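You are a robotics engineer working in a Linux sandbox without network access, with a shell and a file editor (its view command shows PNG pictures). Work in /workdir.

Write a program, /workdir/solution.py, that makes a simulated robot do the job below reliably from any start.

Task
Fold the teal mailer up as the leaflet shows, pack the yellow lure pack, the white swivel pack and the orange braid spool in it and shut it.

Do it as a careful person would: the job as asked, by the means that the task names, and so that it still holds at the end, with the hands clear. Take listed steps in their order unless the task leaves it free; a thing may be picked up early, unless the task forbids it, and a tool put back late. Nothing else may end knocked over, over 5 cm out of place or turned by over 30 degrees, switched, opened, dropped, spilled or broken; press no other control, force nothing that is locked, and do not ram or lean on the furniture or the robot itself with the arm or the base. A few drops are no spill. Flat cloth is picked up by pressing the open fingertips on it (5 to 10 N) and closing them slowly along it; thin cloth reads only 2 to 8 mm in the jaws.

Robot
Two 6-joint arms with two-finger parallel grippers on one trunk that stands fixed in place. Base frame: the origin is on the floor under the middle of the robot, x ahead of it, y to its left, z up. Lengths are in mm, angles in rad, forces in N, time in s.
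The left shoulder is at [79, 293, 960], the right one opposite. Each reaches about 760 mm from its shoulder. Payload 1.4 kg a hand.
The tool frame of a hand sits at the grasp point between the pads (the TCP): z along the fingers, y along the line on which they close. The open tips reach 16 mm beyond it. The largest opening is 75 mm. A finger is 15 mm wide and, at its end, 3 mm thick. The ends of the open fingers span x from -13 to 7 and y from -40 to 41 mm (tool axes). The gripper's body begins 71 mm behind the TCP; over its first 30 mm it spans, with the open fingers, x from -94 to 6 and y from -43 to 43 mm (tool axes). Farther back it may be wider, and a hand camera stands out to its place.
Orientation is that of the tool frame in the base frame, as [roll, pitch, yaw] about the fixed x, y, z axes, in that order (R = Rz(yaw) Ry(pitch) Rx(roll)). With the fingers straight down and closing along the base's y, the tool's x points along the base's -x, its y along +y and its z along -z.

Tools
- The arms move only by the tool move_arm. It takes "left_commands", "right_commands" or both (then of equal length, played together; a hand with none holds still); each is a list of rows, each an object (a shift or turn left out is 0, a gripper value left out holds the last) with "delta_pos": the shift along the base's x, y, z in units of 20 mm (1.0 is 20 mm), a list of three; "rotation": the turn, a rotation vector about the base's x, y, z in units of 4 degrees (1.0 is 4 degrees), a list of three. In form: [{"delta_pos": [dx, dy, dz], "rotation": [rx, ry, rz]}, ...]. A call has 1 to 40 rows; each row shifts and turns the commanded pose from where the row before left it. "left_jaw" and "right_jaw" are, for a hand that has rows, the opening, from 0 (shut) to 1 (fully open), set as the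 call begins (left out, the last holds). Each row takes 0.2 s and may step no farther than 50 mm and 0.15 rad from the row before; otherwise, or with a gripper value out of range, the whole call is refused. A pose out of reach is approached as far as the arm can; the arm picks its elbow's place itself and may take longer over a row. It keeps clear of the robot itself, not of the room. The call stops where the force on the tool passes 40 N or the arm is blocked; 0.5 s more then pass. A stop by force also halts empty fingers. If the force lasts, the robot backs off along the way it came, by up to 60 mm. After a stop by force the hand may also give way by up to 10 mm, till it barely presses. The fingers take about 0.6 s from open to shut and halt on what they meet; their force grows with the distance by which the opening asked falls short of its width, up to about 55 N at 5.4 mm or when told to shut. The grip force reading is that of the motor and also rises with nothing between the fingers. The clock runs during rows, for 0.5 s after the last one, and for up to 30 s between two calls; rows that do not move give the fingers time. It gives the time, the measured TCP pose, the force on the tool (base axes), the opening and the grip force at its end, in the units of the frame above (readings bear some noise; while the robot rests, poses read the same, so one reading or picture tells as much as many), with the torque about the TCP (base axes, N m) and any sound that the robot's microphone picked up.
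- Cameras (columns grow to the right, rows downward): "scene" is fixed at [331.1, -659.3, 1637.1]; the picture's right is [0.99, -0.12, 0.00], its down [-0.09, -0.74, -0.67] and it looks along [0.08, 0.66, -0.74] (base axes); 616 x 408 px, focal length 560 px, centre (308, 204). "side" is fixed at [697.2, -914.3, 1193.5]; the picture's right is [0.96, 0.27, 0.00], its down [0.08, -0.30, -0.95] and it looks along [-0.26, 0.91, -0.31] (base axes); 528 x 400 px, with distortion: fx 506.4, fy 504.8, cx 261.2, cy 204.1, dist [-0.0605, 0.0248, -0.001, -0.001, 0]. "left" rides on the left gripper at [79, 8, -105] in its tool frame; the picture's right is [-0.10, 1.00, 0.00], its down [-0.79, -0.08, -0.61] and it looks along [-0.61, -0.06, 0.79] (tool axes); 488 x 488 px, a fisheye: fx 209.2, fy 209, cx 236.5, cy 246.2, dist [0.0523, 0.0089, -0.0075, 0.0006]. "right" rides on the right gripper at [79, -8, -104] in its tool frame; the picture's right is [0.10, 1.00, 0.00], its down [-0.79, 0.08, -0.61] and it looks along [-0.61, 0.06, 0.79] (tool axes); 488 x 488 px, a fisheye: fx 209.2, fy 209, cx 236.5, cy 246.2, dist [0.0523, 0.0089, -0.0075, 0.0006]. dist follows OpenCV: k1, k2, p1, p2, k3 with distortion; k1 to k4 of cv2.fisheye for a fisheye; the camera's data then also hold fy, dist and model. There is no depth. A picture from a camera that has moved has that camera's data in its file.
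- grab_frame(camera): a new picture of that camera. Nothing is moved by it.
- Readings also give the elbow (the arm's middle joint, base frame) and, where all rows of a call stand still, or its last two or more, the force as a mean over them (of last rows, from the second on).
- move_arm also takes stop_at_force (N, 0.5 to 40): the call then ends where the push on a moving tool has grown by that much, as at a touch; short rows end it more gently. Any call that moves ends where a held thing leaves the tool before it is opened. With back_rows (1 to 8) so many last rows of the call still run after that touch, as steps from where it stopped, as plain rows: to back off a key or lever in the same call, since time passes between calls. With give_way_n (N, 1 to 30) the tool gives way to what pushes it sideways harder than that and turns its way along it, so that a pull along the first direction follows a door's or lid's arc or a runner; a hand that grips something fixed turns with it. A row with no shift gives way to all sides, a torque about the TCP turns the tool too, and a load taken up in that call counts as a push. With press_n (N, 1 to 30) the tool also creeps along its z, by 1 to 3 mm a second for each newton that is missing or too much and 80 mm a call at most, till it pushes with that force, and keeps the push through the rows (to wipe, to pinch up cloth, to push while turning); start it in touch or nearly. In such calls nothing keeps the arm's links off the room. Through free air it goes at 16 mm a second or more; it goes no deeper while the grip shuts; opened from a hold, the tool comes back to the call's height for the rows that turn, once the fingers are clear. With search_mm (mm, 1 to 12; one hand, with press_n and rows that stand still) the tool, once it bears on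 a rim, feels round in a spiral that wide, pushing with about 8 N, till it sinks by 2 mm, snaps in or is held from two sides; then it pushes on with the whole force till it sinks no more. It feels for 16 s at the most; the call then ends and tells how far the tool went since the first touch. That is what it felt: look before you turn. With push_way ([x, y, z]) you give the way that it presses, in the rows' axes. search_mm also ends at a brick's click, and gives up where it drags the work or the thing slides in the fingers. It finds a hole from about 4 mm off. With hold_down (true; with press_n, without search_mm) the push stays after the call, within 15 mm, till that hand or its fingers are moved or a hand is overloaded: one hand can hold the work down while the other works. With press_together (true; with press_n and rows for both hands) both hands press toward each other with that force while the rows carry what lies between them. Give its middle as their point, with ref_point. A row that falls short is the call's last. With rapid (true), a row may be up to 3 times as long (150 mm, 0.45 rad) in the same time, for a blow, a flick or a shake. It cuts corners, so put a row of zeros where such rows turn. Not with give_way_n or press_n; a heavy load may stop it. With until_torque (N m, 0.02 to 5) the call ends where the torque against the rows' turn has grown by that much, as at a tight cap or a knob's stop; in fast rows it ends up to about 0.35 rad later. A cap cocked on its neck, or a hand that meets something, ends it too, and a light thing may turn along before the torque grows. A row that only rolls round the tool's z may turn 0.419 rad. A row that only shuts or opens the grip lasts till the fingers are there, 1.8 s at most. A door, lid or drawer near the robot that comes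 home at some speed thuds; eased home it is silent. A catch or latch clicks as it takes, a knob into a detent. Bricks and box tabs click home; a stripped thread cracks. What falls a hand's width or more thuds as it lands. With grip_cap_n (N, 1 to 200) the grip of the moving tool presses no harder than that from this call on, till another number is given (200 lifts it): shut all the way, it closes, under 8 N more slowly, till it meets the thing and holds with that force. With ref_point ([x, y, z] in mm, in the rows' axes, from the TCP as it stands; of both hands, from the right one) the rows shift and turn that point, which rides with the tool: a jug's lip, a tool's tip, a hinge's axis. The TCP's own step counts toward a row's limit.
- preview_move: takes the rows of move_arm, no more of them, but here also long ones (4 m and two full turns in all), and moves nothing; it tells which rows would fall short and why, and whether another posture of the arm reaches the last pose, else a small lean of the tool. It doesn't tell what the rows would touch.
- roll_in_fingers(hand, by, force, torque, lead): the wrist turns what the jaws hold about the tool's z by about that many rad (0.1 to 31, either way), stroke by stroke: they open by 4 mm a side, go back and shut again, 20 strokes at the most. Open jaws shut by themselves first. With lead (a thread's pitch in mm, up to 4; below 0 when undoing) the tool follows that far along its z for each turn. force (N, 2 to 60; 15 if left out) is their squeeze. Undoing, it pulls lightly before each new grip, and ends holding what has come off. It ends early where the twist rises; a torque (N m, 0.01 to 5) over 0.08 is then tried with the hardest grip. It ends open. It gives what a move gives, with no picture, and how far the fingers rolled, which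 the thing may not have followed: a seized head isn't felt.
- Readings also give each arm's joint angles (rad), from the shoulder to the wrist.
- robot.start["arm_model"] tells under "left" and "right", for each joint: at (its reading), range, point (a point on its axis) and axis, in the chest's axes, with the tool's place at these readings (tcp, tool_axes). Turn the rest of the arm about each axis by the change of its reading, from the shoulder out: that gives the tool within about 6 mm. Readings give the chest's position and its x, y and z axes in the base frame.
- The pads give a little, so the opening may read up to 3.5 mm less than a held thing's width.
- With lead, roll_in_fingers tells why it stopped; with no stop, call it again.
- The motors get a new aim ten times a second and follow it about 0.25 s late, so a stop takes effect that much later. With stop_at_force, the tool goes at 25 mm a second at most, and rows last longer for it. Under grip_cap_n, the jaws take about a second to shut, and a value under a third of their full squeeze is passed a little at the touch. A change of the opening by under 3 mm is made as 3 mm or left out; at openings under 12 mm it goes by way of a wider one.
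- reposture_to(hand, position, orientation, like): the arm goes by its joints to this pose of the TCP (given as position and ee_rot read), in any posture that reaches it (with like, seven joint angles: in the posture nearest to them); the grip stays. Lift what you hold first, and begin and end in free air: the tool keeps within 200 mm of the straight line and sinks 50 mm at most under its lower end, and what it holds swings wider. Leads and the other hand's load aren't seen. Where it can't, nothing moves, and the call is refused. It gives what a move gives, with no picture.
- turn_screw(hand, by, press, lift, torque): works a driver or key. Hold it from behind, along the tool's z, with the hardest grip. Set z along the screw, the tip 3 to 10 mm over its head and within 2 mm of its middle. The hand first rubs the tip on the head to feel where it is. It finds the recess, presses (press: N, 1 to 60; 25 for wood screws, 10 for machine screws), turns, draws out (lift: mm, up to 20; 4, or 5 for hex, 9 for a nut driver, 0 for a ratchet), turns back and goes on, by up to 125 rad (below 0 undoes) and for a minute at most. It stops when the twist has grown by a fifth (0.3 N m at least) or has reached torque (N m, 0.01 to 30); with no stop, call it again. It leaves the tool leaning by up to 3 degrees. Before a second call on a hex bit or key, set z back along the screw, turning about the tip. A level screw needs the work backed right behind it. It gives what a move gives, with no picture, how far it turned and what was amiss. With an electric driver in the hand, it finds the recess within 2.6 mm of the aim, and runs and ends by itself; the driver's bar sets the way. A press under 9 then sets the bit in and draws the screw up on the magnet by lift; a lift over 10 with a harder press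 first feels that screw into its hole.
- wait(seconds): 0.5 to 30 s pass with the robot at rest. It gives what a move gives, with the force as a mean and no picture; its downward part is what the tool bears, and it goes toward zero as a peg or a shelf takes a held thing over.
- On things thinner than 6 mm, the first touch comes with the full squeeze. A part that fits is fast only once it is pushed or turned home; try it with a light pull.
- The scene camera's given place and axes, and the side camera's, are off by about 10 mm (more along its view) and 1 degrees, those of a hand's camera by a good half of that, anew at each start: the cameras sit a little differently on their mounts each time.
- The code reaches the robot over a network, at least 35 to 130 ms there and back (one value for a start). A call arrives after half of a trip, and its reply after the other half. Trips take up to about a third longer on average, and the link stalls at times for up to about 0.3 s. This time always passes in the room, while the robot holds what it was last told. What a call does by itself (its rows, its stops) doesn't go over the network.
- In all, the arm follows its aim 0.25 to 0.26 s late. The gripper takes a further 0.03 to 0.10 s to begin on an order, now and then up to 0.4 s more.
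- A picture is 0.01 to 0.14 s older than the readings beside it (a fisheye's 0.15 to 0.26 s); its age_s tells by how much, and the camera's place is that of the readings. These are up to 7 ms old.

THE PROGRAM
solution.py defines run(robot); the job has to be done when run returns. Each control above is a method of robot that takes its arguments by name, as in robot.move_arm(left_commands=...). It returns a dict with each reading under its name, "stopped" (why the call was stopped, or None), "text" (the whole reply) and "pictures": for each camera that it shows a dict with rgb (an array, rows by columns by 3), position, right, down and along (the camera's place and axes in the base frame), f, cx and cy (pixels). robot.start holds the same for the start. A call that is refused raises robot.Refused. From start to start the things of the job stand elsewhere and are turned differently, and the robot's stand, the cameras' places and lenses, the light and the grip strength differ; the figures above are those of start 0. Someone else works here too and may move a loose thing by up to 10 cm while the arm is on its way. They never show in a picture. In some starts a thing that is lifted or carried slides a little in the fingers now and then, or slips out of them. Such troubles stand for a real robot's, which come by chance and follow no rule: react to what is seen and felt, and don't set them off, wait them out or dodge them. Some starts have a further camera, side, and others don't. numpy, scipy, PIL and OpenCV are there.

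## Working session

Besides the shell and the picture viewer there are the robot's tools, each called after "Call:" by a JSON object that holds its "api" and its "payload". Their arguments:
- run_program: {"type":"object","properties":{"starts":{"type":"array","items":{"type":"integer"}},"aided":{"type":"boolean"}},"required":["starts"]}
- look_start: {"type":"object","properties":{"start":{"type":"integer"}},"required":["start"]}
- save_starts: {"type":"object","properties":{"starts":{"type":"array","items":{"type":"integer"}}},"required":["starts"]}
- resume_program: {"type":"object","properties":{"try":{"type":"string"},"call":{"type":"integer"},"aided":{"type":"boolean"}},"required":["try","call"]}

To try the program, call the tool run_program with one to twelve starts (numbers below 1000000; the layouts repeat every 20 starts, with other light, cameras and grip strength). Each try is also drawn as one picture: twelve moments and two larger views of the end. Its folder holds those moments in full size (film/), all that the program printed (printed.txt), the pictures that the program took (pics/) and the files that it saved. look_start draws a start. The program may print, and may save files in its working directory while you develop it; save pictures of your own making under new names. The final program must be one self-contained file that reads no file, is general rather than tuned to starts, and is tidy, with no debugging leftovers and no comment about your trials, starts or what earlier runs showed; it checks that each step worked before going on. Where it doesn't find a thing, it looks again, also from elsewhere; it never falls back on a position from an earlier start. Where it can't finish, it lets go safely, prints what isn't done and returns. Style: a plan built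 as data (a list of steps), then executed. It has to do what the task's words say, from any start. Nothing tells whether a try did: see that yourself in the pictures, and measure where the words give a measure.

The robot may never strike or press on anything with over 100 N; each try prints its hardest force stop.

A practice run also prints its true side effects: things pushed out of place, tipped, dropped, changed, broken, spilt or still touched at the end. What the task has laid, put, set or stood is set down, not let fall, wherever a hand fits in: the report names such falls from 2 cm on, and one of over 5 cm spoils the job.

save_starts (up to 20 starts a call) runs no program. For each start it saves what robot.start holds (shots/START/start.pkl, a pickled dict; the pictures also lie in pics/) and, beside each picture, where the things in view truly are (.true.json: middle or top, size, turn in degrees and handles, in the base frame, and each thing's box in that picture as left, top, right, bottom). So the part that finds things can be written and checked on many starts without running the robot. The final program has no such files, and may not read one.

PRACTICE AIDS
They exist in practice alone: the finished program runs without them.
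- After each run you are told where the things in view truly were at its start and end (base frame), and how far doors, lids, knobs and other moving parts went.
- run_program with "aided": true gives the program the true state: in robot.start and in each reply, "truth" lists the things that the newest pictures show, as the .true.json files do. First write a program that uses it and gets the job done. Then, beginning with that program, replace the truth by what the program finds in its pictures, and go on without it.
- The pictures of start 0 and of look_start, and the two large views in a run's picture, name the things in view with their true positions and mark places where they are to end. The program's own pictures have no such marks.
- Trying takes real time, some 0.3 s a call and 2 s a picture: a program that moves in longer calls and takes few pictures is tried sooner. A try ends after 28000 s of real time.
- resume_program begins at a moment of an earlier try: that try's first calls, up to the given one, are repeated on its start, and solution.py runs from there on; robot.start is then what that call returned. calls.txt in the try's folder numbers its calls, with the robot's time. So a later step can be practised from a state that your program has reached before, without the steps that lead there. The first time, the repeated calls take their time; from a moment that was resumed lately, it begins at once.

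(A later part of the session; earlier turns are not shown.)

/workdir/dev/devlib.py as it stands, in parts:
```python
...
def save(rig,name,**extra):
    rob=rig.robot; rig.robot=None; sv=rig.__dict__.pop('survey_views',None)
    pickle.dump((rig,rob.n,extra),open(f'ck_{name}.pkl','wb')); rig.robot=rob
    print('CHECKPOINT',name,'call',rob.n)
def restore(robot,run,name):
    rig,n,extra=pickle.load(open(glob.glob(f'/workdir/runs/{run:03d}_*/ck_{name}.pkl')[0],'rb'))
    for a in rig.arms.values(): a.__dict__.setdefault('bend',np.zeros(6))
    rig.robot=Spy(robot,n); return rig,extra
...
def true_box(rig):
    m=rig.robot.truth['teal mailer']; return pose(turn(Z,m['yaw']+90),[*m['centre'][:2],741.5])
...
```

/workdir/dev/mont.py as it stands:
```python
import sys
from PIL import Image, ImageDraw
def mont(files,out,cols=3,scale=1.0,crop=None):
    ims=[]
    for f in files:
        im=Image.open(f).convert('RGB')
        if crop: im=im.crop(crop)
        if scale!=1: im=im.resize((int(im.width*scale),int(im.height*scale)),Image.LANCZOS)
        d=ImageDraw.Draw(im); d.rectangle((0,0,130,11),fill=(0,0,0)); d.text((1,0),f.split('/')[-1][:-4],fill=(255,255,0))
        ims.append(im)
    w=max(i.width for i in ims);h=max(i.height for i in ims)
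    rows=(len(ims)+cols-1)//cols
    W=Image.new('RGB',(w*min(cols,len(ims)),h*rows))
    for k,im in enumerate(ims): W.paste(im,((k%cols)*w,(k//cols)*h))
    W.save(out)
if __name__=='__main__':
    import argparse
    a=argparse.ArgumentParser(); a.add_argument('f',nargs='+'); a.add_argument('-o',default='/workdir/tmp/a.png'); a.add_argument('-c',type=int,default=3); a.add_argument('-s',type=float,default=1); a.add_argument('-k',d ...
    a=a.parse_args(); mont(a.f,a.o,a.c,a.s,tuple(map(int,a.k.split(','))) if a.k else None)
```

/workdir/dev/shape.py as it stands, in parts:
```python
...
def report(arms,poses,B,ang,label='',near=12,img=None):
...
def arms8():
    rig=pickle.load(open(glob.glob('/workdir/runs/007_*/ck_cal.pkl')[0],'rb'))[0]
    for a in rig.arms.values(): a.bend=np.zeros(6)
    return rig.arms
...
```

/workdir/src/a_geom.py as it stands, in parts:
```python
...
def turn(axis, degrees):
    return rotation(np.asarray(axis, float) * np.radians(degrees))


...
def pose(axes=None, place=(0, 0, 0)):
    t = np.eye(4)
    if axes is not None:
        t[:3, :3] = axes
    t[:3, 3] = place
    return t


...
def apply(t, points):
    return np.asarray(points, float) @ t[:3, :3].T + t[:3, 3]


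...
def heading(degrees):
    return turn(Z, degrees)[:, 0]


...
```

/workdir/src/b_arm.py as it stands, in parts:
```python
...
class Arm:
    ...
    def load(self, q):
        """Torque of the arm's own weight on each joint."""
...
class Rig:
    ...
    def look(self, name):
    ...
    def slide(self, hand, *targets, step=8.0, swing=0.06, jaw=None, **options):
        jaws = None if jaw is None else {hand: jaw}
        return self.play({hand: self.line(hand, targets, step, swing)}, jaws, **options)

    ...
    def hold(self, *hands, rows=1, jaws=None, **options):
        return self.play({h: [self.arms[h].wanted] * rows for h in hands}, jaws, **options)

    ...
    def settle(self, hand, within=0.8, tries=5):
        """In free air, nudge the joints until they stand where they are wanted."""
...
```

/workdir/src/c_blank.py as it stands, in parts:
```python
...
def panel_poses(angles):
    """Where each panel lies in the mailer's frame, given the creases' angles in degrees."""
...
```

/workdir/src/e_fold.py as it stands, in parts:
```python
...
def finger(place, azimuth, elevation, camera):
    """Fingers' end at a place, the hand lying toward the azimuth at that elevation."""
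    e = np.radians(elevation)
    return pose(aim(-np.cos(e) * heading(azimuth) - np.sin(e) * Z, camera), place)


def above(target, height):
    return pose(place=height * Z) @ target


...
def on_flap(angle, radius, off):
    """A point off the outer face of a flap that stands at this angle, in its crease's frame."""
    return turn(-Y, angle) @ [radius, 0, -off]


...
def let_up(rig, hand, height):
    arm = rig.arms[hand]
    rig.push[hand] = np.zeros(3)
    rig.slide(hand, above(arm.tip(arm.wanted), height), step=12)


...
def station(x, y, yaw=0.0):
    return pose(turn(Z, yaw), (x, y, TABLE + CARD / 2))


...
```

Call:
{"api": "resume_program", "payload": {"try": "040_start8", "call": 354, "aided": true}}

```text
start 8: the program ran to its end; ended at 661 s after 18 calls; force stops 0; side effects: order front is still touched; picture: runs/041_start8/film.png
truly, at the start (base frame, mm): teal mailer middle [347.0, 160.0, 741.0], turned -90.0 degrees; yellow lure pack middle [494.0, -191.0, 762.0], turned -89.0 degrees; teal mailer inside top [351.0, 160.0, 743.0], turned -90.0 degrees; white swivel pack middle [354.0, -203.0, 761.0], turned -89.0 degrees; orange braid spool middle [426.0, -172.0, 761.0], turned -89.0 degrees; teal mailer right inner wall middle [348.0, -27.0, 741.0], turned to 0.0 degrees (shut 90.0, open 0.0); teal mailer front wall middle [264.0, 160.0, 741.0], turned to 0.0 degrees (shut 90.0, open 0.0); teal mailer right wall top middle [348.0, 5.0, 741.0], turned to 0.0 degrees (shut 90.0, open 0.0); order board middle [426.0, -192.0, 746.0], turned -89.0 degrees; teal mailer right front ear middle [266.0, 46.0, 741.0], turned to -0.0 degrees (shut 90.0, open 0.0); teal mailer right outer wall middle [348.0, 37.0, 741.0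], turned to -0.0 degrees (shut 90.0, open 0.0); teal mailer back wall middle [430.0, 160.0, 741.0], turned to -0.0 degrees (shut 90.0, open 0.0); teal mailer left front ear middle [265.0, 273.0, 741.0], turned to -0.0 degrees (shut 90.0, open 0.0); teal mailer left outer wall middle [347.0, 282.0, 741.0], turned to -0.0 degrees (shut 90.0, open 0.0); teal mailer right back ear middle [429.0, 47.0, 741.0], turned to 0.0 degrees (shut 90.0, open 0.0); teal mailer left wall top middle [346.0, 315.0, 741.0], turned to 0.0 degrees (shut 90.0, open 0.0)
truly, at the end (base frame, mm): teal mailer middle [427.0, 209.0, 742.0], turned -90.0 degrees; yellow lure pack middle [494.0, -191.0, 762.0], turned -89.0 degrees; teal mailer inside top [431.0, 209.0, 743.0], turned -90.0 degrees; white swivel pack middle [354.0, -203.0, 761.0], turned -89.0 degrees; orange braid spool middle [426.0, -172.0, 761.0], turned -89.0 degrees; teal mailer right outer wall middle [427.0, 115.0, 771.0], turned to 89.6 degrees (shut 90.0, open 0.0); teal mailer right inner wall middle [427.0, 122.0, 773.0], turned to 101.0 degrees (shut 90.0, open 0.0); teal mailer right front ear middle [396.0, 119.0, 770.0], turned to 89.5 degrees (shut 90.0, open 0.0); teal mailer right back ear middle [459.0, 119.0, 771.0], turned to 89.5 degrees (shut 90.0, open 0.0); teal mailer right wall top middle [427.0, 119.0, 800.0], turned to 78.2 degrees (shut 90.0, open 0.0); teal mailer left front ear middle [397.0, 301.0, 770.0], turned to 85.9 degrees (shut 90.0, open 0.0); teal mailer front wall middle [372.0, 209.0, 770.0], turned to 88.6 degrees (shut 90.0, open 0.0); teal mailer left outer wall middle [428.0, 331.0, 742.0], turned to 0.6 degrees (shut 90.0, open 0.0); teal mailer left back ear middle [461.0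, 304.0, 771.0], turned to 76.8 degrees (shut 90.0, open 0.0); teal mailer back wall middle [483.0, 209.0, 771.0], turned to 85.4 degrees (shut 90.0, open 0.0); teal mailer left wall top middle [428.0, 364.0, 742.0], turned to -0.0 degrees (shut 90.0, open 0.0)
truly, parts that move: teal mailer right inner wall turns from 90 (shut) to 0 (open) degrees: 0 at the start, 0 to 107 on the way, 101 at the end; teal mailer front wall turns from 90 (shut) to 0 (open) degrees: 0 at the start, 0 to 138.5 on the way, 88.6 at the end; teal mailer right wall top turns from 90 (shut) to 0 (open) degrees: 0 at the start, 0 to 95.7 on the way, 78.2 at the end; teal mailer right front ear turns from 90 (shut) to 0 (open) degrees: -0 at the start, -7.7 to 142.5 on the way, 89.5 at the end; teal mailer right outer wall turns from 90 (shut) to 0 (open) degrees: -0 at the start, -0.6 to 90.4 on the way, 89.6 at the end; teal mailer back wall turns from 90 (shut) to 0 (open) degrees: -0 at the start, -0 to 147.1 on the way, 85.4 at the end; teal mailer left front ear turns from 90 (shut) to 0 (open) degrees: -0 at the start, -7.7 to 146.2 on the way, 85.9 at the end; teal mailer left outer wall turns from 90 (shut) to 0 (open) degrees: -0 at the start, -0 to 2.3 on the way, 0.6 at the end
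180 r 4,-72,50 m 3,1,2 w57 f -1,-3,1 box 427,207,1 0 B=84 F=88 LBE=77 LFE=86 RBE=90 RFE=90 RIW=11 ROW=90 RWT=80
48 r 4,-70,41 m 3,1,0 w54 f -1,-2,2 box 427,207,1 0 RIW=18 RWT=90
36 r 3,-69,32 m 1,4,0 w54 f -1,-3,2 box 427,207,0 0 RIW=28 RWT=93
22 r 2,-68,19 m 1,5,-2 w54 f -1,-2,2 box 427,207,0 0 B=85 RIW=33 RWT=94
8 r 1,-69,5 m 0,4,-4 w54 f -1,-3,2 box 427,207,1 0 RWT=96
ins [-0.  -0.  -2.5] r 1,-69,5 m 0,4,-4 w54 f -1,-3,2 box 427,207,1 0 
The arm was stopped: stopped in row 2 (right hand): the held thing left the tool; the commanded pose is now the measured one
42 42.9 0.9 r 3,-75,6 m 0,0,0 w43 f 0,1,0 box 427,208,1 0 B=86 RIW=46 ROW=89
The arm was stopped: stopped in row 3 (right hand): the held thing left the tool; the commanded pose is now the measured one
30 29.3 2.3 r 4,-82,6 m 0,0,0 w29 f -1,-1,0 box 427,208,1 0 RIW=62
20 20.9 4.8 r 2,-87,6 m 5,3,-1 w21 f 2,4,-2 box 428,210,1 0 RIW=88
The arm was stopped: stopped in row 2 (right hand): the held thing left the tool; the commanded pose is now the measured one
10 9.1 2.6 r 3,-92,6 m 0,0,0 w9 f 0,0,0 box 427,209,1 0 RIW=107 ROW=90
0 8.4 51.8 r 3,-92,6 m 0,0,0 w8 f 0,0,-1 box 427,209,1 0 
open r 3,-92,6 m 0,0,0 w40 f 0,-1,1 box 427,209,1 0 RIW=101 RWT=78
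CHECKPOINT rolled call 372
```

```bash
cd /workdir; python dev/mont.py runs/041_start8/pics/*right.png -c 4 -s 0.7; tail -22 runs/041_start8/calls.txt | cut -c1-200; cat > solution.py <<'E'
import sys; sys.path.insert(0,'/workdir/dev')
from devlib import *
def run(robot):
    rig,ex=restore(robot,41,'rolled'); rig.look('left'); rig.look('right'); box=true_box(rig); hand='right'; R=rig.arms[hand]
    print(robot.start['text'][:1500])
    let_up(rig,hand,75); rig.hold(hand,rows=3,jaws={hand:0})
    t=box@pose(turn(-Y,35)@aim(-Z,-X),(0,-90,61))
    rig.slide(hand,above(t,15)); rig.settle(hand); rig.log('over',hands=[hand]); rig.slide(hand,t)
    for f in (2,5,10,18,28):
        rig.push[hand]=-f*Z; rig.hold(hand,rows=2); rig.log(f,hands=[hand])
    let_up(rig,hand,40); rig.log('up',hands=[hand])
    rig.slide(hand,box@finger((10,-40,60),200,75,Y*.5-X),step=20); rig.look('right');rig.look('left'); rig.log('end')
E
```

```text
351 637.0 s move_arm
352 638.2 s move_arm
353 639.4 s move_arm
354 641.0 s move_arm
355 641.1 s grab_frame
356 642.5 s move_arm
357 643.7 s move_arm
358 644.9 s move_arm
359 646.1 s move_arm
360 647.9 s move_arm
361 649.1 s move_arm
362 650.3 s move_arm
363 651.5 s move_arm
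364 651.6 s grab_frame
365 653.2 s move_arm
366 654.7 s move_arm
367 655.9 s move_arm
368 657.4 s move_arm
369 659.0 s move_arm
370 659.1 s grab_frame
371 660.5 s move_arm
372 660.6 s grab_frame
```

View /workdir/tmp/a.png

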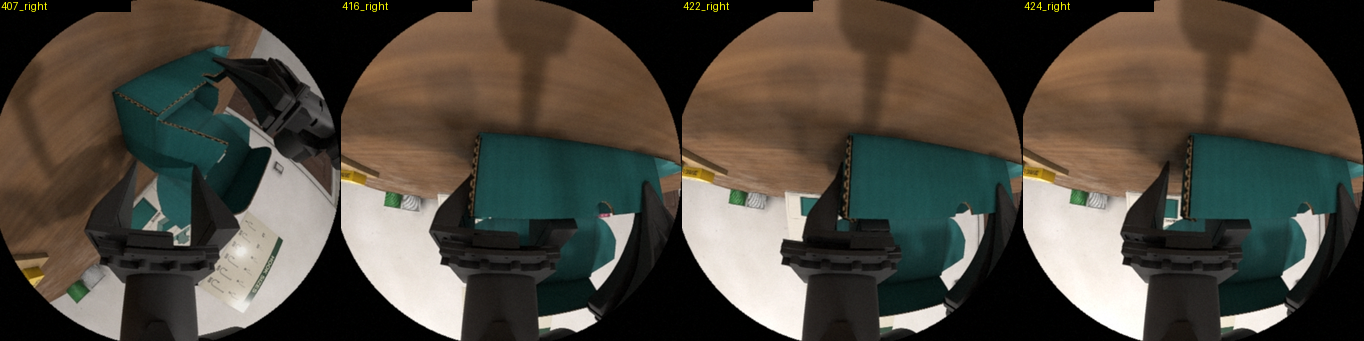

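Call:
{"api": "resume_program", "payload": {"try": "041_start8", "call": 372, "aided": true}}

```text
start 8: the program crashed; ended at 674 s after 13 calls; force stops 0; side effects: order front is still touched; order flap is still touched; picture: runs/042_start8/film.png
truly, at the start (base frame, mm): teal mailer middle [347.0, 160.0, 741.0], turned -90.0 degrees; yellow lure pack middle [494.0, -191.0, 762.0], turned -89.0 degrees; teal mailer inside top [351.0, 160.0, 743.0], turned -90.0 degrees; white swivel pack middle [354.0, -203.0, 761.0], turned -89.0 degrees; orange braid spool middle [426.0, -172.0, 761.0], turned -89.0 degrees; teal mailer right inner wall middle [348.0, -27.0, 741.0], turned to 0.0 degrees (shut 90.0, open 0.0); teal mailer front wall middle [264.0, 160.0, 741.0], turned to 0.0 degrees (shut 90.0, open 0.0); teal mailer right wall top middle [348.0, 5.0, 741.0], turned to 0.0 degrees (shut 90.0, open 0.0); order board middle [426.0, -192.0, 746.0], turned -89.0 degrees; teal mailer right front ear middle [266.0, 46.0, 741.0], turned to -0.0 degrees (shut 90.0, open 0.0); teal mailer right outer wall middle [348.0, 37.0, 741.0], turned to -0.0 degrees (shut 90.0, open 0.0); teal mailer back wall middle [430.0, 160.0, 741.0], turned to -0.0 degrees (shut 90.0, open 0.0); teal mailer left front ear middle [265.0, 273.0, 741.0], turned to -0.0 degrees (shut 90.0, open 0.0); teal mailer left outer wall middle [347.0, 282.0, 741.0], turned to -0.0 degrees (shut 90.0, open 0.0); teal mailer right back ear middle [429.0, 47.0, 741.0], turned to 0.0 degrees (shut 90.0, open 0.0); teal mailer left wall top middle [346.0, 315.0, 741.0], turned to 0.0 degrees (shut 90.0, open 0.0)
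truly, at the end (base frame, mm): teal mailer middle [427.0, 209.0, 742.0], turned -90.0 degrees; yellow lure pack middle [494.0, -191.0, 762.0], turned -89.0 degrees; teal mailer inside top [431.0, 209.0, 743.0], turned -90.0 degrees; white swivel pack middle [354.0, -203.0, 761.0], turned -89.0 degrees; orange braid spool middle [426.0, -172.0, 761.0], turned -89.0 degrees; teal mailer right wall top middle [427.0, 119.0, 800.0], turned to 88.8 degrees (shut 90.0, open 0.0); teal mailer left front ear middle [397.0, 301.0, 770.0], turned to 85.9 degrees (shut 90.0, open 0.0); teal mailer right outer wall middle [427.0, 115.0, 771.0], turned to 89.5 degrees (shut 90.0, open 0.0); teal mailer right inner wall middle [427.0, 123.0, 771.0], turned to 90.5 degrees (shut 90.0, open 0.0); teal mailer front wall middle [373.0, 209.0, 770.0], turned to 88.7 degrees (shut 90.0, open 0.0); teal mailer right front ear middle [396.0, 119.0, 770.0], turned to 89.5 degrees (shut 90.0, open 0.0); teal mailer right lid wing middle [488.0, 106.0, 852.0], turned to 0.1 degrees (shut 90.0, open 0.0); teal mailer right back ear middle [459.0, 119.0, 770.0], turned to 89.4 degrees (shut 90.0, open 0.0); teal mailer left outer wall middle [428.0, 331.0, 742.0], turned to 0.5 degrees (shut 90.0, open 0.0); teal mailer left back ear middle [460.0, 304.0, 770.0], turned to 76.8 degrees (shut 90.0, open 0.0); teal mailer left wall top middle [428.0, 364.0, 742.0], turned to -0.0 degrees (shut 90.0, open 0.0)
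truly, parts that move: teal mailer right inner wall turns from 90 (shut) to 0 (open) degrees: 0 at the start, 0 to 107 on the way, 90.5 at the end; teal mailer front wall turns from 90 (shut) to 0 (open) degrees: 0 at the start, 0 to 88.7 on the way, 88.7 at the end; teal mailer right wall top turns from 90 (shut) to 0 (open) degrees: 0 at the start, 0 to 97.9 on the way, 88.8 at the end; teal mailer right front ear turns from 90 (shut) to 0 (open) degrees: -0 at the start, -0 to 90 on the way, 89.5 at the end; teal mailer right outer wall turns from 90 (shut) to 0 (open) degrees: -0 at the start, -0 to 90.4 on the way, 89.5 at the end; teal mailer back wall turns from 90 (shut) to 0 (open) degrees: -0 at the start, -0 to 86.1 on the way, 85.4 at the end; teal mailer left front ear turns from 90 (shut) to 0 (open) degrees: -0 at the start, -0 to 86 on the way, 85.9 at the end; teal mailer left outer wall turns from 90 (shut) to 0 (open) degrees: -0 at the start, -0 to 0.9 on the way, 0.5 at the end
taken
over r 2,-91,75 m 1,0,-1 w0 f 2,3,-1 box 427,209,1 0 F=89 LBE=77 LFE=86 RBE=89 RFE=90 RIW=100 ROW=90 RWT=79
2 r 0,-92,64 m -1,-1,2 w0 f 0,0,5 box 427,209,1 0 RIW=99 RWT=80
SOUND 381 heard: click, click ['heard']
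5 r 1,-91,64 m -1,0,3 w0 f -1,-2,7 box 427,209,1 0 
10 r 0,-91,63 m -1,0,2 w0 f -1,-2,12 box 427,209,1 0 
18 r -1,-92,62 m -2,-1,0 w0 f -1,-1,22 box 427,209,1 0 RIW=94 RWT=86
The arm was stopped: stopped in row 3 (right hand): the arm was blocked; the commanded pose is now the measured one
28 r -2,-91,61 m 0,0,0 w0 f -2,-1,5 box 427,209,1 0 RIW=91 RWT=90
up r -7,-100,80 m -4,-9,-20 w0 f 0,0,-2 box 427,209,1 0 
Traceback (most recent call last):
  File "solution.py", line 12, in run
    rig.slide(hand,box@finger((10,-40,60),200,75,Y*.5-X),step=20); rig.look('right');rig.look('left'); rig.log('end')
    ~~~~~~~~~^^^^^^^^^^^^^^^^^^^^^^^^^^^^^^^^^^^^^^^^^^^^^^^^^^^^
  File "/workdir/src/b_arm.py", line 208, in slide
    return self.play({hand: self.line(hand, targets, step, swing)}, jaws, **options)
                            ~~~~~~~~~^^^^^^^^^^^^^^^^^^^^^^^^^^^^
  File "/workdir/src/b_arm.py", line 201, in line
    raise Trouble(f"the {hand} hand cannot reach {target[:3, 3].round()}")
a_geom.Trouble: the right hand cannot reach [437. 169. 802.]
```

```bash
cd /workdir; cat runs/040_start8/printed.txt | head -40; python -c "
from PIL import Image
im=Image.open('runs/042_start8/film.png'); im.crop((0,600,1280,1000)).save('tmp/a.png')"; NEAR=6 python dev/clear.py 40 200 340 | grep -v "fing-\(front\|left front ear\|right front ear\|left back ear\|right back ear\)=[0-9]@[0-9/]*$" | head -40
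```

```text
see l 87,2,35 m -1,3,0 w0 f 1,-1,1 box 365,165,0 105 B=66 F=14
held 11.997078851301817 l 14,4,26 m 0,3,0 w0 f 7,1,14 box 366,165,0 105 B=147 LBE=-29 lid=-8 RBE=-29 tuck=18
see l 88,1,50 m 0,0,0 w0 f -1,1,1 box 366,164,0 105 B=88 LBE=-14 lid=-0 RBE=-14
hold l 18,25,1 m -1,0,-1 w0 f 0,-1,24 box 366,165,0 105 B=73
see l 18,25,1 m -1,0,-1 w0 f 1,-1,25 box 366,165,0 105 
15s l 19,24,1 m 0,1,-1 w0 f 0,0,25 box 365,165,0 105 F=138 LFE=-8 RFE=-8
see l 18,24,101 m -1,-1,0 w0 f 2,1,-1 box 365,165,1 105 F=82 LFE=-1 RFE=-1 tuck=65
CHECKPOINT walls call 239
pinch l -56,31,33 m 1,0,-1 w2 f 0,0,3 box 365,167,1 105 F=89
carried l -56,29,33 m -1,-1,0 w2 f 2,-1,0 box 420,130,0 1 B=76
see l -133,301,188 m -4,2,0 w26 f -1,0,-1 box 420,130,0 0 F=82
CHECKPOINT yaw0 call 258
pinch r -54,-51,34 m 1,2,0 w3 f -1,0,1 box 420,129,0 0 F=89
see l -134,302,189 m -4,2,1 w26 f 0,1,-1 box 420,129,0 0 
held l -28,66,21 m -6,-3,1 w0 f 1,2,-2 box 420,129,0 0 LFE=146
off l -45,202,46 m 1,1,0 w0 f -1,-2,0 box 420,129,0 0 LFE=86
see l -45,202,46 m 1,1,0 w0 f -1,-2,0 box 420,129,0 0 
held l 28,67,28 m 0,-2,0 w0 f -2,0,1 box 421,129,1 0 LBE=130
off l 48,202,46 m -2,1,-1 w0 f -2,-2,1 box 421,129,1 0 LBE=77
see l 48,202,46 m -2,1,-1 w0 f -2,-2,1 box 421,129,1 0 
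carried r -57,-52,33 m 3,0,0 w3 f -3,-5,2 box 426,201,0 -1 
see l -142,222,189 m -3,-2,0 w0 f 2,1,1 box 425,204,0 -1 F=83
pinch l -55,55,32 m 2,-1,-1 w3 f -1,2,4 box 427,204,0 -1 F=88
see l -55,56,32 m 1,0,-2 w3 f 0,1,15 box 427,204,0 -1 
held r -24,-63,27 m -2,6,5 w0 f 0,-2,1 box 427,204,1 -1 RFE=142
off r -47,-200,43 m 0,0,-2 w0 f 2,1,-2 box 427,203,1 -1 RFE=85
see l -55,57,32 m 2,0,-1 w3 f -1,1,16 box 427,203,1 -1 
held r 31,-64,32 m 2,5,5 w0 f -1,-1,1 box 427,203,1 -1 B=73 RBE=137
off r 52,-202,46 m 2,0,0 w0 f 2,1,-2 box 427,203,1 -1 RBE=81
see l -55,57,31 m 1,0,-2 w3 f -1,0,15 box 427,203,1 -1 
nudge r 62,-83,31 m 1,-2,-4 w0 f 1,-1,-2 box 427,203,2 -1 t2 B=87 F=90
off r 75,-149,49 m 2,0,-1 w0 f 2,1,-3 box 427,203,1 -1 F=88
CHECKPOINT nudged call 338
tipped l -56,57,39 m 2,3,-2 w3 f 0,-1,-1 box 428,205,7 -1 t4 F=86 LOW=2
under r 1,-209,2 m 2,-5,-2 w0 f -2,-3,1 box 428,207,8 -1 t4 
under r -1,-208,2 m 2,-4,-3 w0 f -1,-3,0 box 427,207,1 0 F=88 RIW=2 ROW=5 RWT=2
15 r 1,-201,24 m 4,-5,-2 w0 f 1,-2,-2 box 427,207,1 0 RIW=8 ROW=10 RWT=8
35 r 1,-180,58 m 3,0,1 w0 f 0,-2,-2 box 427,207,1 0 ROW=28 RWT=10
55 r -1,-155,82 m 1,2,-1 w0 f -1,0,-2 box 427,207,1 0 ROW=50 RWT=8
70 r -1,-140,85 m 0,1,1 w30 f 1,-1,1 box 427,207,1 0 RBE=85 RFE=87 RIW=6 ROW=66 RWT=7
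203 run:15 press:33 | l.fing-tuck=2@7/16 l.bar-tuck=2@7/16 l.body-tuck=0@12/16 l.wrist-tuck=0@13/16 l.body-lid=0@12/16 l.j5-tuck=0@16/16
241 run:25 take_hold:135 travel:225 | l.bar-tuck=3@0/5 l.body-tuck=0@0/5
284 run:29 fold_ear:177 | l.fing-left back ear=0@3/3 l.body-left wing=6@3/3
331 run:35 nudge_back_wall:195 | r.fing-back=6@7/7
332 run:35 nudge_back_wall:196 | r.fing-back=1@4/6 r.fing-right back ear=1@3/6 r.fing-right wing=4@6/6
```

View /workdir/tmp/a.png

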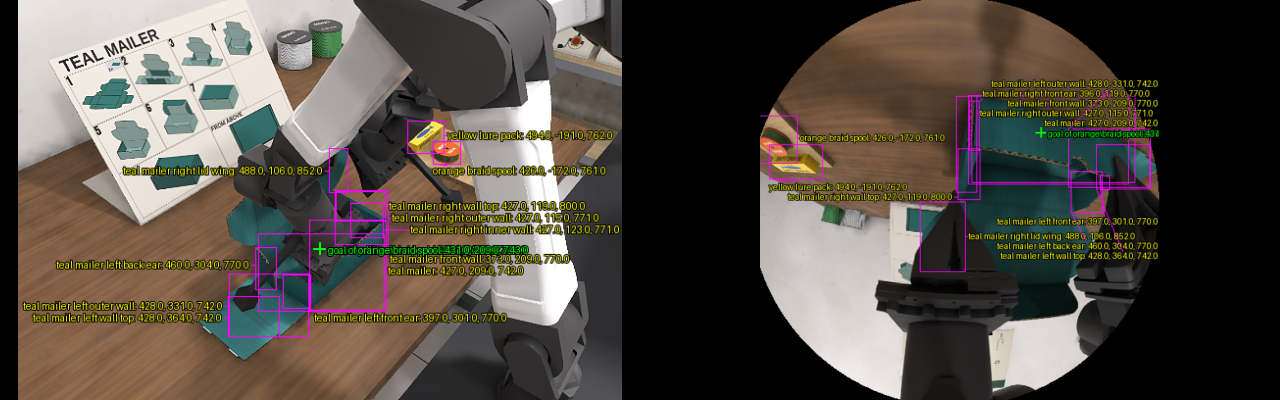

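```bash
cd /workdir; python - <<'E'
import json,glob
seen={}
for f in sorted(glob.glob('shots/*/pics/*scene.true.json')+glob.glob('shots/*/*scene.true.json')):
    d=json.load(open(f))
    d=d if isinstance(d,list) else d.get('things',d)
    for t in d:
        if any(k in t['name'] for k in('inside','goal','lure','swivel','spool')):
            seen.setdefault(t['name'],[]).append(t)
for k,v in seen.items(): print(k,len(v),v[0],{str(t.get('size')) for t in v})
E
cat > tmp/pe.py <<'E'
import sys; sys.path.insert(0,'/workdir/dev')
from shape import *
arms=arms8()
BUILT={'front':89,'back':88,**{f'{h} {e}':90 for h in HANDS for e in('front ear','back ear','outer','rim','inner')}}
for st,hand in (((420,205),'right'),((420,130),'right'),((420,130),'left'),((450,100),'left')):
  B=station(*st); side=SIGN[hand]; o=OTHER[hand]; s=SIGN[o]; t=np.radians(28)
  hold=B@panel_poses(BUILT)['front']@pose(aim(np.cos(t)*X-s*np.sin(t)*Y,s*Y),(-FRONT-33,s*55,0))
  for ln in (30,50):
    for lid,tuck in ((0,12),(-12,55),(-25,105)):
      ang={**BUILT,'lid':lid,'tuck':tuck,'right wing':80}
      l=np.radians(ln)
      p=B@panel_poses(ang)['tuck']@pose(aim(-np.cos(l)*X-side*np.sin(l)*Y,side*Y),(216+22,side*35,0))
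      report(arms,{hand:(p,3),o:(hold,3)},B,ang,f'{st} {ln} {lid} {tuck}',near=10)
E
python tmp/pe.py | sed 's/| [lr]\[j[0-9] [0-9. el]*\] tab 5[01] front=0[^|]*//'
```

```text
yellow lure pack 20 {'name': 'yellow lure pack', 'centre': [512.0, -195.0, 762.0], 'size': [105.0, 36.0, 20.0], 'yaw': -100.0, 'tilt': 0, 'foot_top_z': [752.0, 772.0], 'box': [371, 302, 395, 363]} {'[105.0, 36.0, 20.0]'}
teal mailer inside 20 {'name': 'teal mailer inside', 'top': [353.0, 191.0, 743.0], 'size': [142.0, 81.0], 'yaw': -94.0} {'[142.0, 81.0]'}
white swivel pack 20 {'name': 'white swivel pack', 'centre': [372.0, -181.0, 761.0], 'size': [56.0, 40.0, 18.0], 'yaw': -100.0, 'tilt': 0, 'foot_top_z': [752.0, 770.0], 'box': [289, 316, 314, 351]} {'[56.0, 40.0, 18.0]'}
orange braid spool 20 {'name': 'orange braid spool', 'centre': [448.0, -164.0, 761.0], 'size': [54.0, 54.0, 18.0], 'yaw': -100.0, 'tilt': 0, 'foot_top_z': [752.0, 770.0], 'box': [328, 304, 359, 337]} {'[54.0, 54.0, 18.0]'}
(420, 205) 30 0 12: right UNREACHABLE tab 200 tuck=0 | hands 55
(420, 205) 30 -12 55: r[j2 1.12 el 1.2] tab 184 tuck=0 | hands 46
(420, 205) 30 -25 105: r[j3 0.78 el 1.6] tab 129 tuck=0 | hands 0
(420, 205) 50 0 12: r[j2 0.88 el 0.9] tab 179 tuck=0 | hands 85
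(420, 205) 50 -12 55: r[j5 1.22 el 1.5] tab 169 tuck=0 | hands 78
(420, 205) 50 -25 105: r[j3 0.58 el 1.8] tab 125 tuck=0 right wing=3 | hands 20
(420, 130) 30 0 12: r[j3 0.47 el 0.7] tab 200 tuck=0 | hands 60
(420, 130) 30 -12 55: r[j5 1.21 el 1.6] tab 184 tuck=0 | hands 40
(420, 130) 30 -25 105: r[j3 0.59 el 2.0] tab 129 tuck=0 | hands 0
(420, 130) 50 0 12: r[j4 0.94 el 1.3] tab 179 tuck=0 | hands 85
(420, 130) 50 -12 55: r[j5 1.15 el 1.8] tab 169 tuck=0 | hands 78
(420, 130) 50 -25 105: r[j3 0.42 el 2.1] tab 125 tuck=0 right wing=3 | hands 20
(420, 130) 30 0 12: l[j3 0.62 el 1.5] tab 200 tuck=0 | hands 38
(420, 130) 30 -12 55: l[j5 0.72 el 2.2] tab 184 tuck=0 | hands 0
(420, 130) 30 -25 105: l[j3 0.14 el 2.6] tab 129 tuck=0 | hands 0
(420, 130) 50 0 12: l[j5 0.59 el 1.6] tab 179 tuck=0 | hands 72
(420, 130) 50 -12 55: l[j5 0.59 el 2.2] tab 169 tuck=0 | hands 43
(420, 130) 50 -25 105: l[j3 0.17 el 2.6] tab 125 tuck=0 | hands 20
(450, 100) 30 0 12: l[j3 0.58 el 1.3] tab 200 tuck=0 | r[j3 1.07 el 1.6] tab 52 front=0 right rim=9 right inner=9 | hands 37
(450, 100) 30 -12 55: l[j5 0.76 el 2.1] tab 184 tuck=0 | r[j3 1.07 el 1.6] tab 52 front=0 right rim=9 right inner=9 | hands 5
(450, 100) 30 -25 105: l[j3 0.24 el 2.5] tab 129 tuck=0 | r[j3 1.07 el 1.6] tab 52 front=0 right rim=9 right inner=9 | hands 0
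(450, 100) 50 0 12: l[j5 0.69 el 1.5] tab 179 tuck=0 | r[j3 1.07 el 1.6] tab 52 front=0 right rim=9 right inner=9 | hands 72
(450, 100) 50 -12 55: l[j5 0.66 el 2.1] tab 169 tuck=0 | r[j3 1.07 el 1.6] tab 52 front=0 right rim=9 right inner=9 | hands 49
(450, 100) 50 -25 105: l[j3 0.24 el 2.4] tab 125 tuck=0 | r[j3 1.07 el 1.6] tab 52 front=0 right rim=9 right inner=9 | hands 20
```

```bash
cd /workdir; cat > tmp/pf.py <<'E'
import sys; sys.path.insert(0,'/workdir/dev')
from shape import *
arms=arms8()
BUILT={'front':89,'back':88,'tuck':15,**{f'{h} {e}':90 for h in HANDS for e in('front ear','back ear','outer','rim','inner')}}
def lookout(c,t,side):
    ax=aim(np.subtract(t,c),side); return pose(ax,c-ax@[79,0,-120])
import io,contextlib
def rep(*a,**k):
    f=io.StringIO()
    with contextlib.redirect_stdout(f): report(*a,**k)
    import re; print(re.sub(r'\| [lr]\[j[0-9] [0-9. el]*\] tab 5[012] front=0[^|]*','',f.getvalue()),end='')
for st,hand in (((420,205),'right'),((420,130),'right'),((420,130),'left'),((420,205),'left')):
  B=station(*st); side=SIGN[hand]; o=OTHER[hand]; s=SIGN[o]; t=np.radians(28)
  hold=B@panel_poses(BUILT)['front']@pose(aim(np.cos(t)*X-s*np.sin(t)*Y,s*Y),(-FRONT-33,s*55,0))
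  for c,tg in (((-110,230,230),(0,50,50)),((-120,200,200),(0,60,40)),((-150,120,260),(0,20,50))):
      f=np.array([1,side,1]); p=B@lookout(c*f,tg*f,-Z)
      rep(arms,{hand:(p,0),o:(hold,3)},B,BUILT,f'{st} {c}',near=50)
print('pack')
for st in ((420,130),(400,90)):
  B=station(*st)
  rep(arms,{'right':(B@pose(turn(X,25)@aim(-Z,-Y),(0,-15,8)),42)},B,BUILT,f'{st} lure')
  rep(arms,{'right':(B@pose(turn(X,25)@aim(-Z,-Y),(-26,-15,7)),0)},B,BUILT,f'{st} push0')
  rep(arms,{'right':(B@pose(turn(Y,-10)@turn(X,25)@aim(-Z,-Y),(15,-15,7)),0)},B,BUILT,f'{st} push1')
  rep(arms,{'right':(B@pose(turn(Y,-28)@aim(-Z,-X),(-13,31,8)),60)},B,BUILT,f'{st} spool')
  rep(arms,{'right':(B@pose(turn(Y,-28)@aim(-Z,-X),(-13,-33,8)),62)},B,BUILT,f'{st} swivel')
  rep(arms,{'right':(B@pose(turn(X,20)@aim(-Z,-Y),(-11,-43,9)),45)},B,BUILT,f'{st} swivel-u')
print('wings')
for hand in HANDS:
  B=station(420,130); side=SIGN[hand]; o=OTHER[hand]; s=SIGN[o]; t=np.radians(28)
  hold=B@panel_poses(BUILT)['front']@pose(aim(np.cos(t)*X-s*np.sin(t)*Y,s*Y),(-FRONT-33,s*55,0))
  for el in (20,):
   for a in (-20,45,90,135):
    ang={**BUILT,'tuck':62,'lid':-8,f'{hand} wing':max(a,0)}
    out,_,up=on_flap(a,33,5)
    p=B@pose(finger((0,0,0),side*113,el,heading(side*203))[:3,:3],apply(panel_poses(ang)['lid'],(112+36,side*(WING+out),up)))
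    rep(arms,{hand:(p,0),o:(hold,3)},B,ang,f'{hand} {el} {a}')
E
python tmp/pf.py
```

```text
(420, 205) (-110, 230, 230): r[j3 1.28 el 1.7] tab 210 | hands 121
(420, 205) (-120, 200, 200): r[j2 1.33 el 1.7] tab 180 | hands 92
(420, 205) (-150, 120, 260): r[j3 0.77 el 1.0] tab 234 | hands 67
(420, 130) (-110, 230, 230): r[j2 1.09 el 2.0] tab 210 | hands 121
(420, 130) (-120, 200, 200): r[j2 1.07 el 2.0] tab 180 | hands 92
(420, 130) (-150, 120, 260): r[j3 0.94 el 1.5] tab 234 | hands 69
(420, 130) (-110, 230, 230): l[j4 0.78 el 2.1] tab 210 | hands 121
(420, 130) (-120, 200, 200): l[j2 0.75 el 2.3] tab 180 | hands 92
(420, 130) (-150, 120, 260): l[j2 0.92 el 2.1] tab 234 | hands 56
(420, 205) (-110, 230, 230): l[j3 0.57 el 2.0] tab 210 | hands 121
(420, 205) (-120, 200, 200): l[j4 0.78 el 2.2] tab 180 | hands 92
(420, 205) (-150, 120, 260): l[j2 0.91 el 2.1] tab 234 | hands 52
pack
(420, 130) lure: r[j3 0.82 el 1.0] tab 35 front=12 lid=9 tuck=0 |
(420, 130) push0: r[j3 0.92 el 1.2] tab 25 front=7 tuck=0 |
(420, 130) push1: r[j1 1.04 el 1.2] tab 24 lid=12 tuck=0 |
(420, 130) spool: r[j2 0.54 el 0.6] tab 36 front=7 lid=10 left front ear=7 left outer=9 left rim=4 left inner=4 left wing=10 |
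(420, 130) swivel: r[j3 0.92 el 1.2] tab 36 front=7 lid=10 right front ear=5 right outer=6 right rim=1 right inner=1 right wing=10 |
(420, 130) swivel-u: r[j3 0.80 el 1.1] tab 38 front=2 tuck=0 |
(400, 90) lure: r[j3 0.99 el 1.4] tab 35 lid=9 tuck=0 |
(400, 90) push0: r[j3 1.07 el 1.5] tab 25 front=7 tuck=0 |
(400, 90) push1: r[j3 1.19 el 1.5] tab 26 lid=12 tuck=0 |
(400, 90) spool: r[j3 0.86 el 1.1] tab 36 front=7 lid=10 left front ear=8 left outer=9 left rim=4 left inner=4 left wing=10 |
(400, 90) swivel: r[j3 1.08 el 1.5] tab 36 front=7 lid=10 right front ear=5 right outer=6 right rim=2 right inner=2 right wing=10 |
(400, 90) swivel-u: r[j3 0.95 el 1.4] tab 39 front=2 tuck=0 |
wings
left 20 -20: l[j4 0.35 el 1.7] tab 81 left wing=1 | hands 155
left 20 45: l[j4 0.34 el 1.9] tab 87 left wing=5 | hands 130
left 20 90: l[j4 0.35 el 2.0] tab 90 | hands 106
left 20 135: l[j4 0.38 el 2.0] tab 89 left wing=8 | hands 93
right 20 -20: r[j5 0.73 el 1.9] tab 81 right wing=1 | hands 155
right 20 45: r[j5 0.71 el 2.1] tab 87 right wing=5 | hands 130
right 20 90: r[j5 0.67 el 2.1] tab 90 | hands 105
right 20 135: r[j5 0.64 el 2.0] tab 89 right wing=8 | hands 93
```

```bash
cd /workdir; cat > tmp/pg.py <<'E'
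import sys; sys.path.insert(0,'/workdir/dev')
from shape import *
arms=arms8()
BUILT={'front':89,'back':88,'tuck':15,**{f'{h} {e}':90 for h in HANDS for e in('front ear','back ear','outer','rim','inner')}}
img=[]
for st in ((400,90,0),(400,60,-30),(400,90,30)):
  B=station(*st)
  for ln in (0,15,25,35):
    report(arms,{'right':(B@pose(turn(X,ln)@aim(-Z,-Y),(0,-15,8)),42)},B,BUILT,f'{st} {ln} lure',near=25,img=img if (st[2]==0 and ln in (25,)) else None)
B=station(400,130)
for ln in (0,15,25):
    report(arms,{'left':(B@pose(turn(X,-ln)@aim(-Z,Y),(0,15,8)),42)},B,BUILT,f'left {ln} lure',near=25)
cv2.imwrite('tmp/a.png',np.vstack(img))
E
python tmp/pg.py
```

```text
(400, 90, 0) 0 lure: right UNREACHABLE tab 32 front=15 back=16 lid=9 tuck=17 left front ear=23 left back ear=23 left outer=20 left rim=18 left inner=20 left wing=9 |
(400, 90, 0) 15 lure: r[j3 0.72 el 1.1] tab 37 front=15 back=15 lid=9 tuck=0 left wing=18 |
(400, 90, 0) 25 lure: r[j3 0.99 el 1.4] tab 35 front=12 back=13 lid=9 tuck=0 right wing=22 |
(400, 90, 0) 35 lure: r[j4 1.08 el 1.6] tab 32 BOARD 13 front=9 back=10 lid=9 tuck=0 right rim=23 right inner=23 right wing=13 |
(400, 60, -30) 0 lure: r[j3 0.33 el 0.7] tab 32 front=15 back=16 lid=9 tuck=5 left front ear=23 left back ear=23 left outer=20 left rim=18 left inner=20 left wing=9 |
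(400, 60, -30) 15 lure: r[j3 0.91 el 1.4] tab 37 front=14 back=15 lid=9 tuck=0 left wing=18 |
(400, 60, -30) 25 lure: r[j3 1.24 el 1.6] tab 35 front=12 back=13 lid=9 tuck=0 right wing=22 |
(400, 60, -30) 35 lure: r[j2 1.17 el 1.9] tab 32 BOARD 12 front=9 back=10 lid=9 tuck=2 right rim=23 right inner=23 right wing=13 |
(400, 90, 30) 0 lure: r[j3 0.29 el 0.6] tab 31 front=15 back=16 lid=1 tuck=0 left front ear=23 left back ear=23 left outer=20 left rim=18 left inner=20 left wing=9 |
(400, 90, 30) 15 lure: r[j3 0.51 el 0.9] tab 37 front=14 back=15 lid=7 tuck=0 left wing=18 |
(400, 90, 30) 25 lure: r[j3 0.61 el 1.0] tab 35 front=12 back=13 lid=5 tuck=0 right wing=22 |
(400, 90, 30) 35 lure: r[j3 0.67 el 1.1] tab 32 front=8 back=9 lid=1 tuck=1 right rim=23 right inner=23 right wing=5 |
left 0 lure: l[j3 0.87 el 1.8] tab 32 front=15 back=16 lid=1 tuck=0 right front ear=23 right back ear=23 right outer=20 right rim=18 right inner=20 right wing=7 |
left 15 lure: l[j5 0.94 el 1.9] tab 38 front=14 back=15 lid=9 tuck=0 right wing=18 |
left 25 lure: l[j5 0.87 el 2.0] tab 37 front=12 back=13 lid=7 tuck=0 left wing=22 |
```

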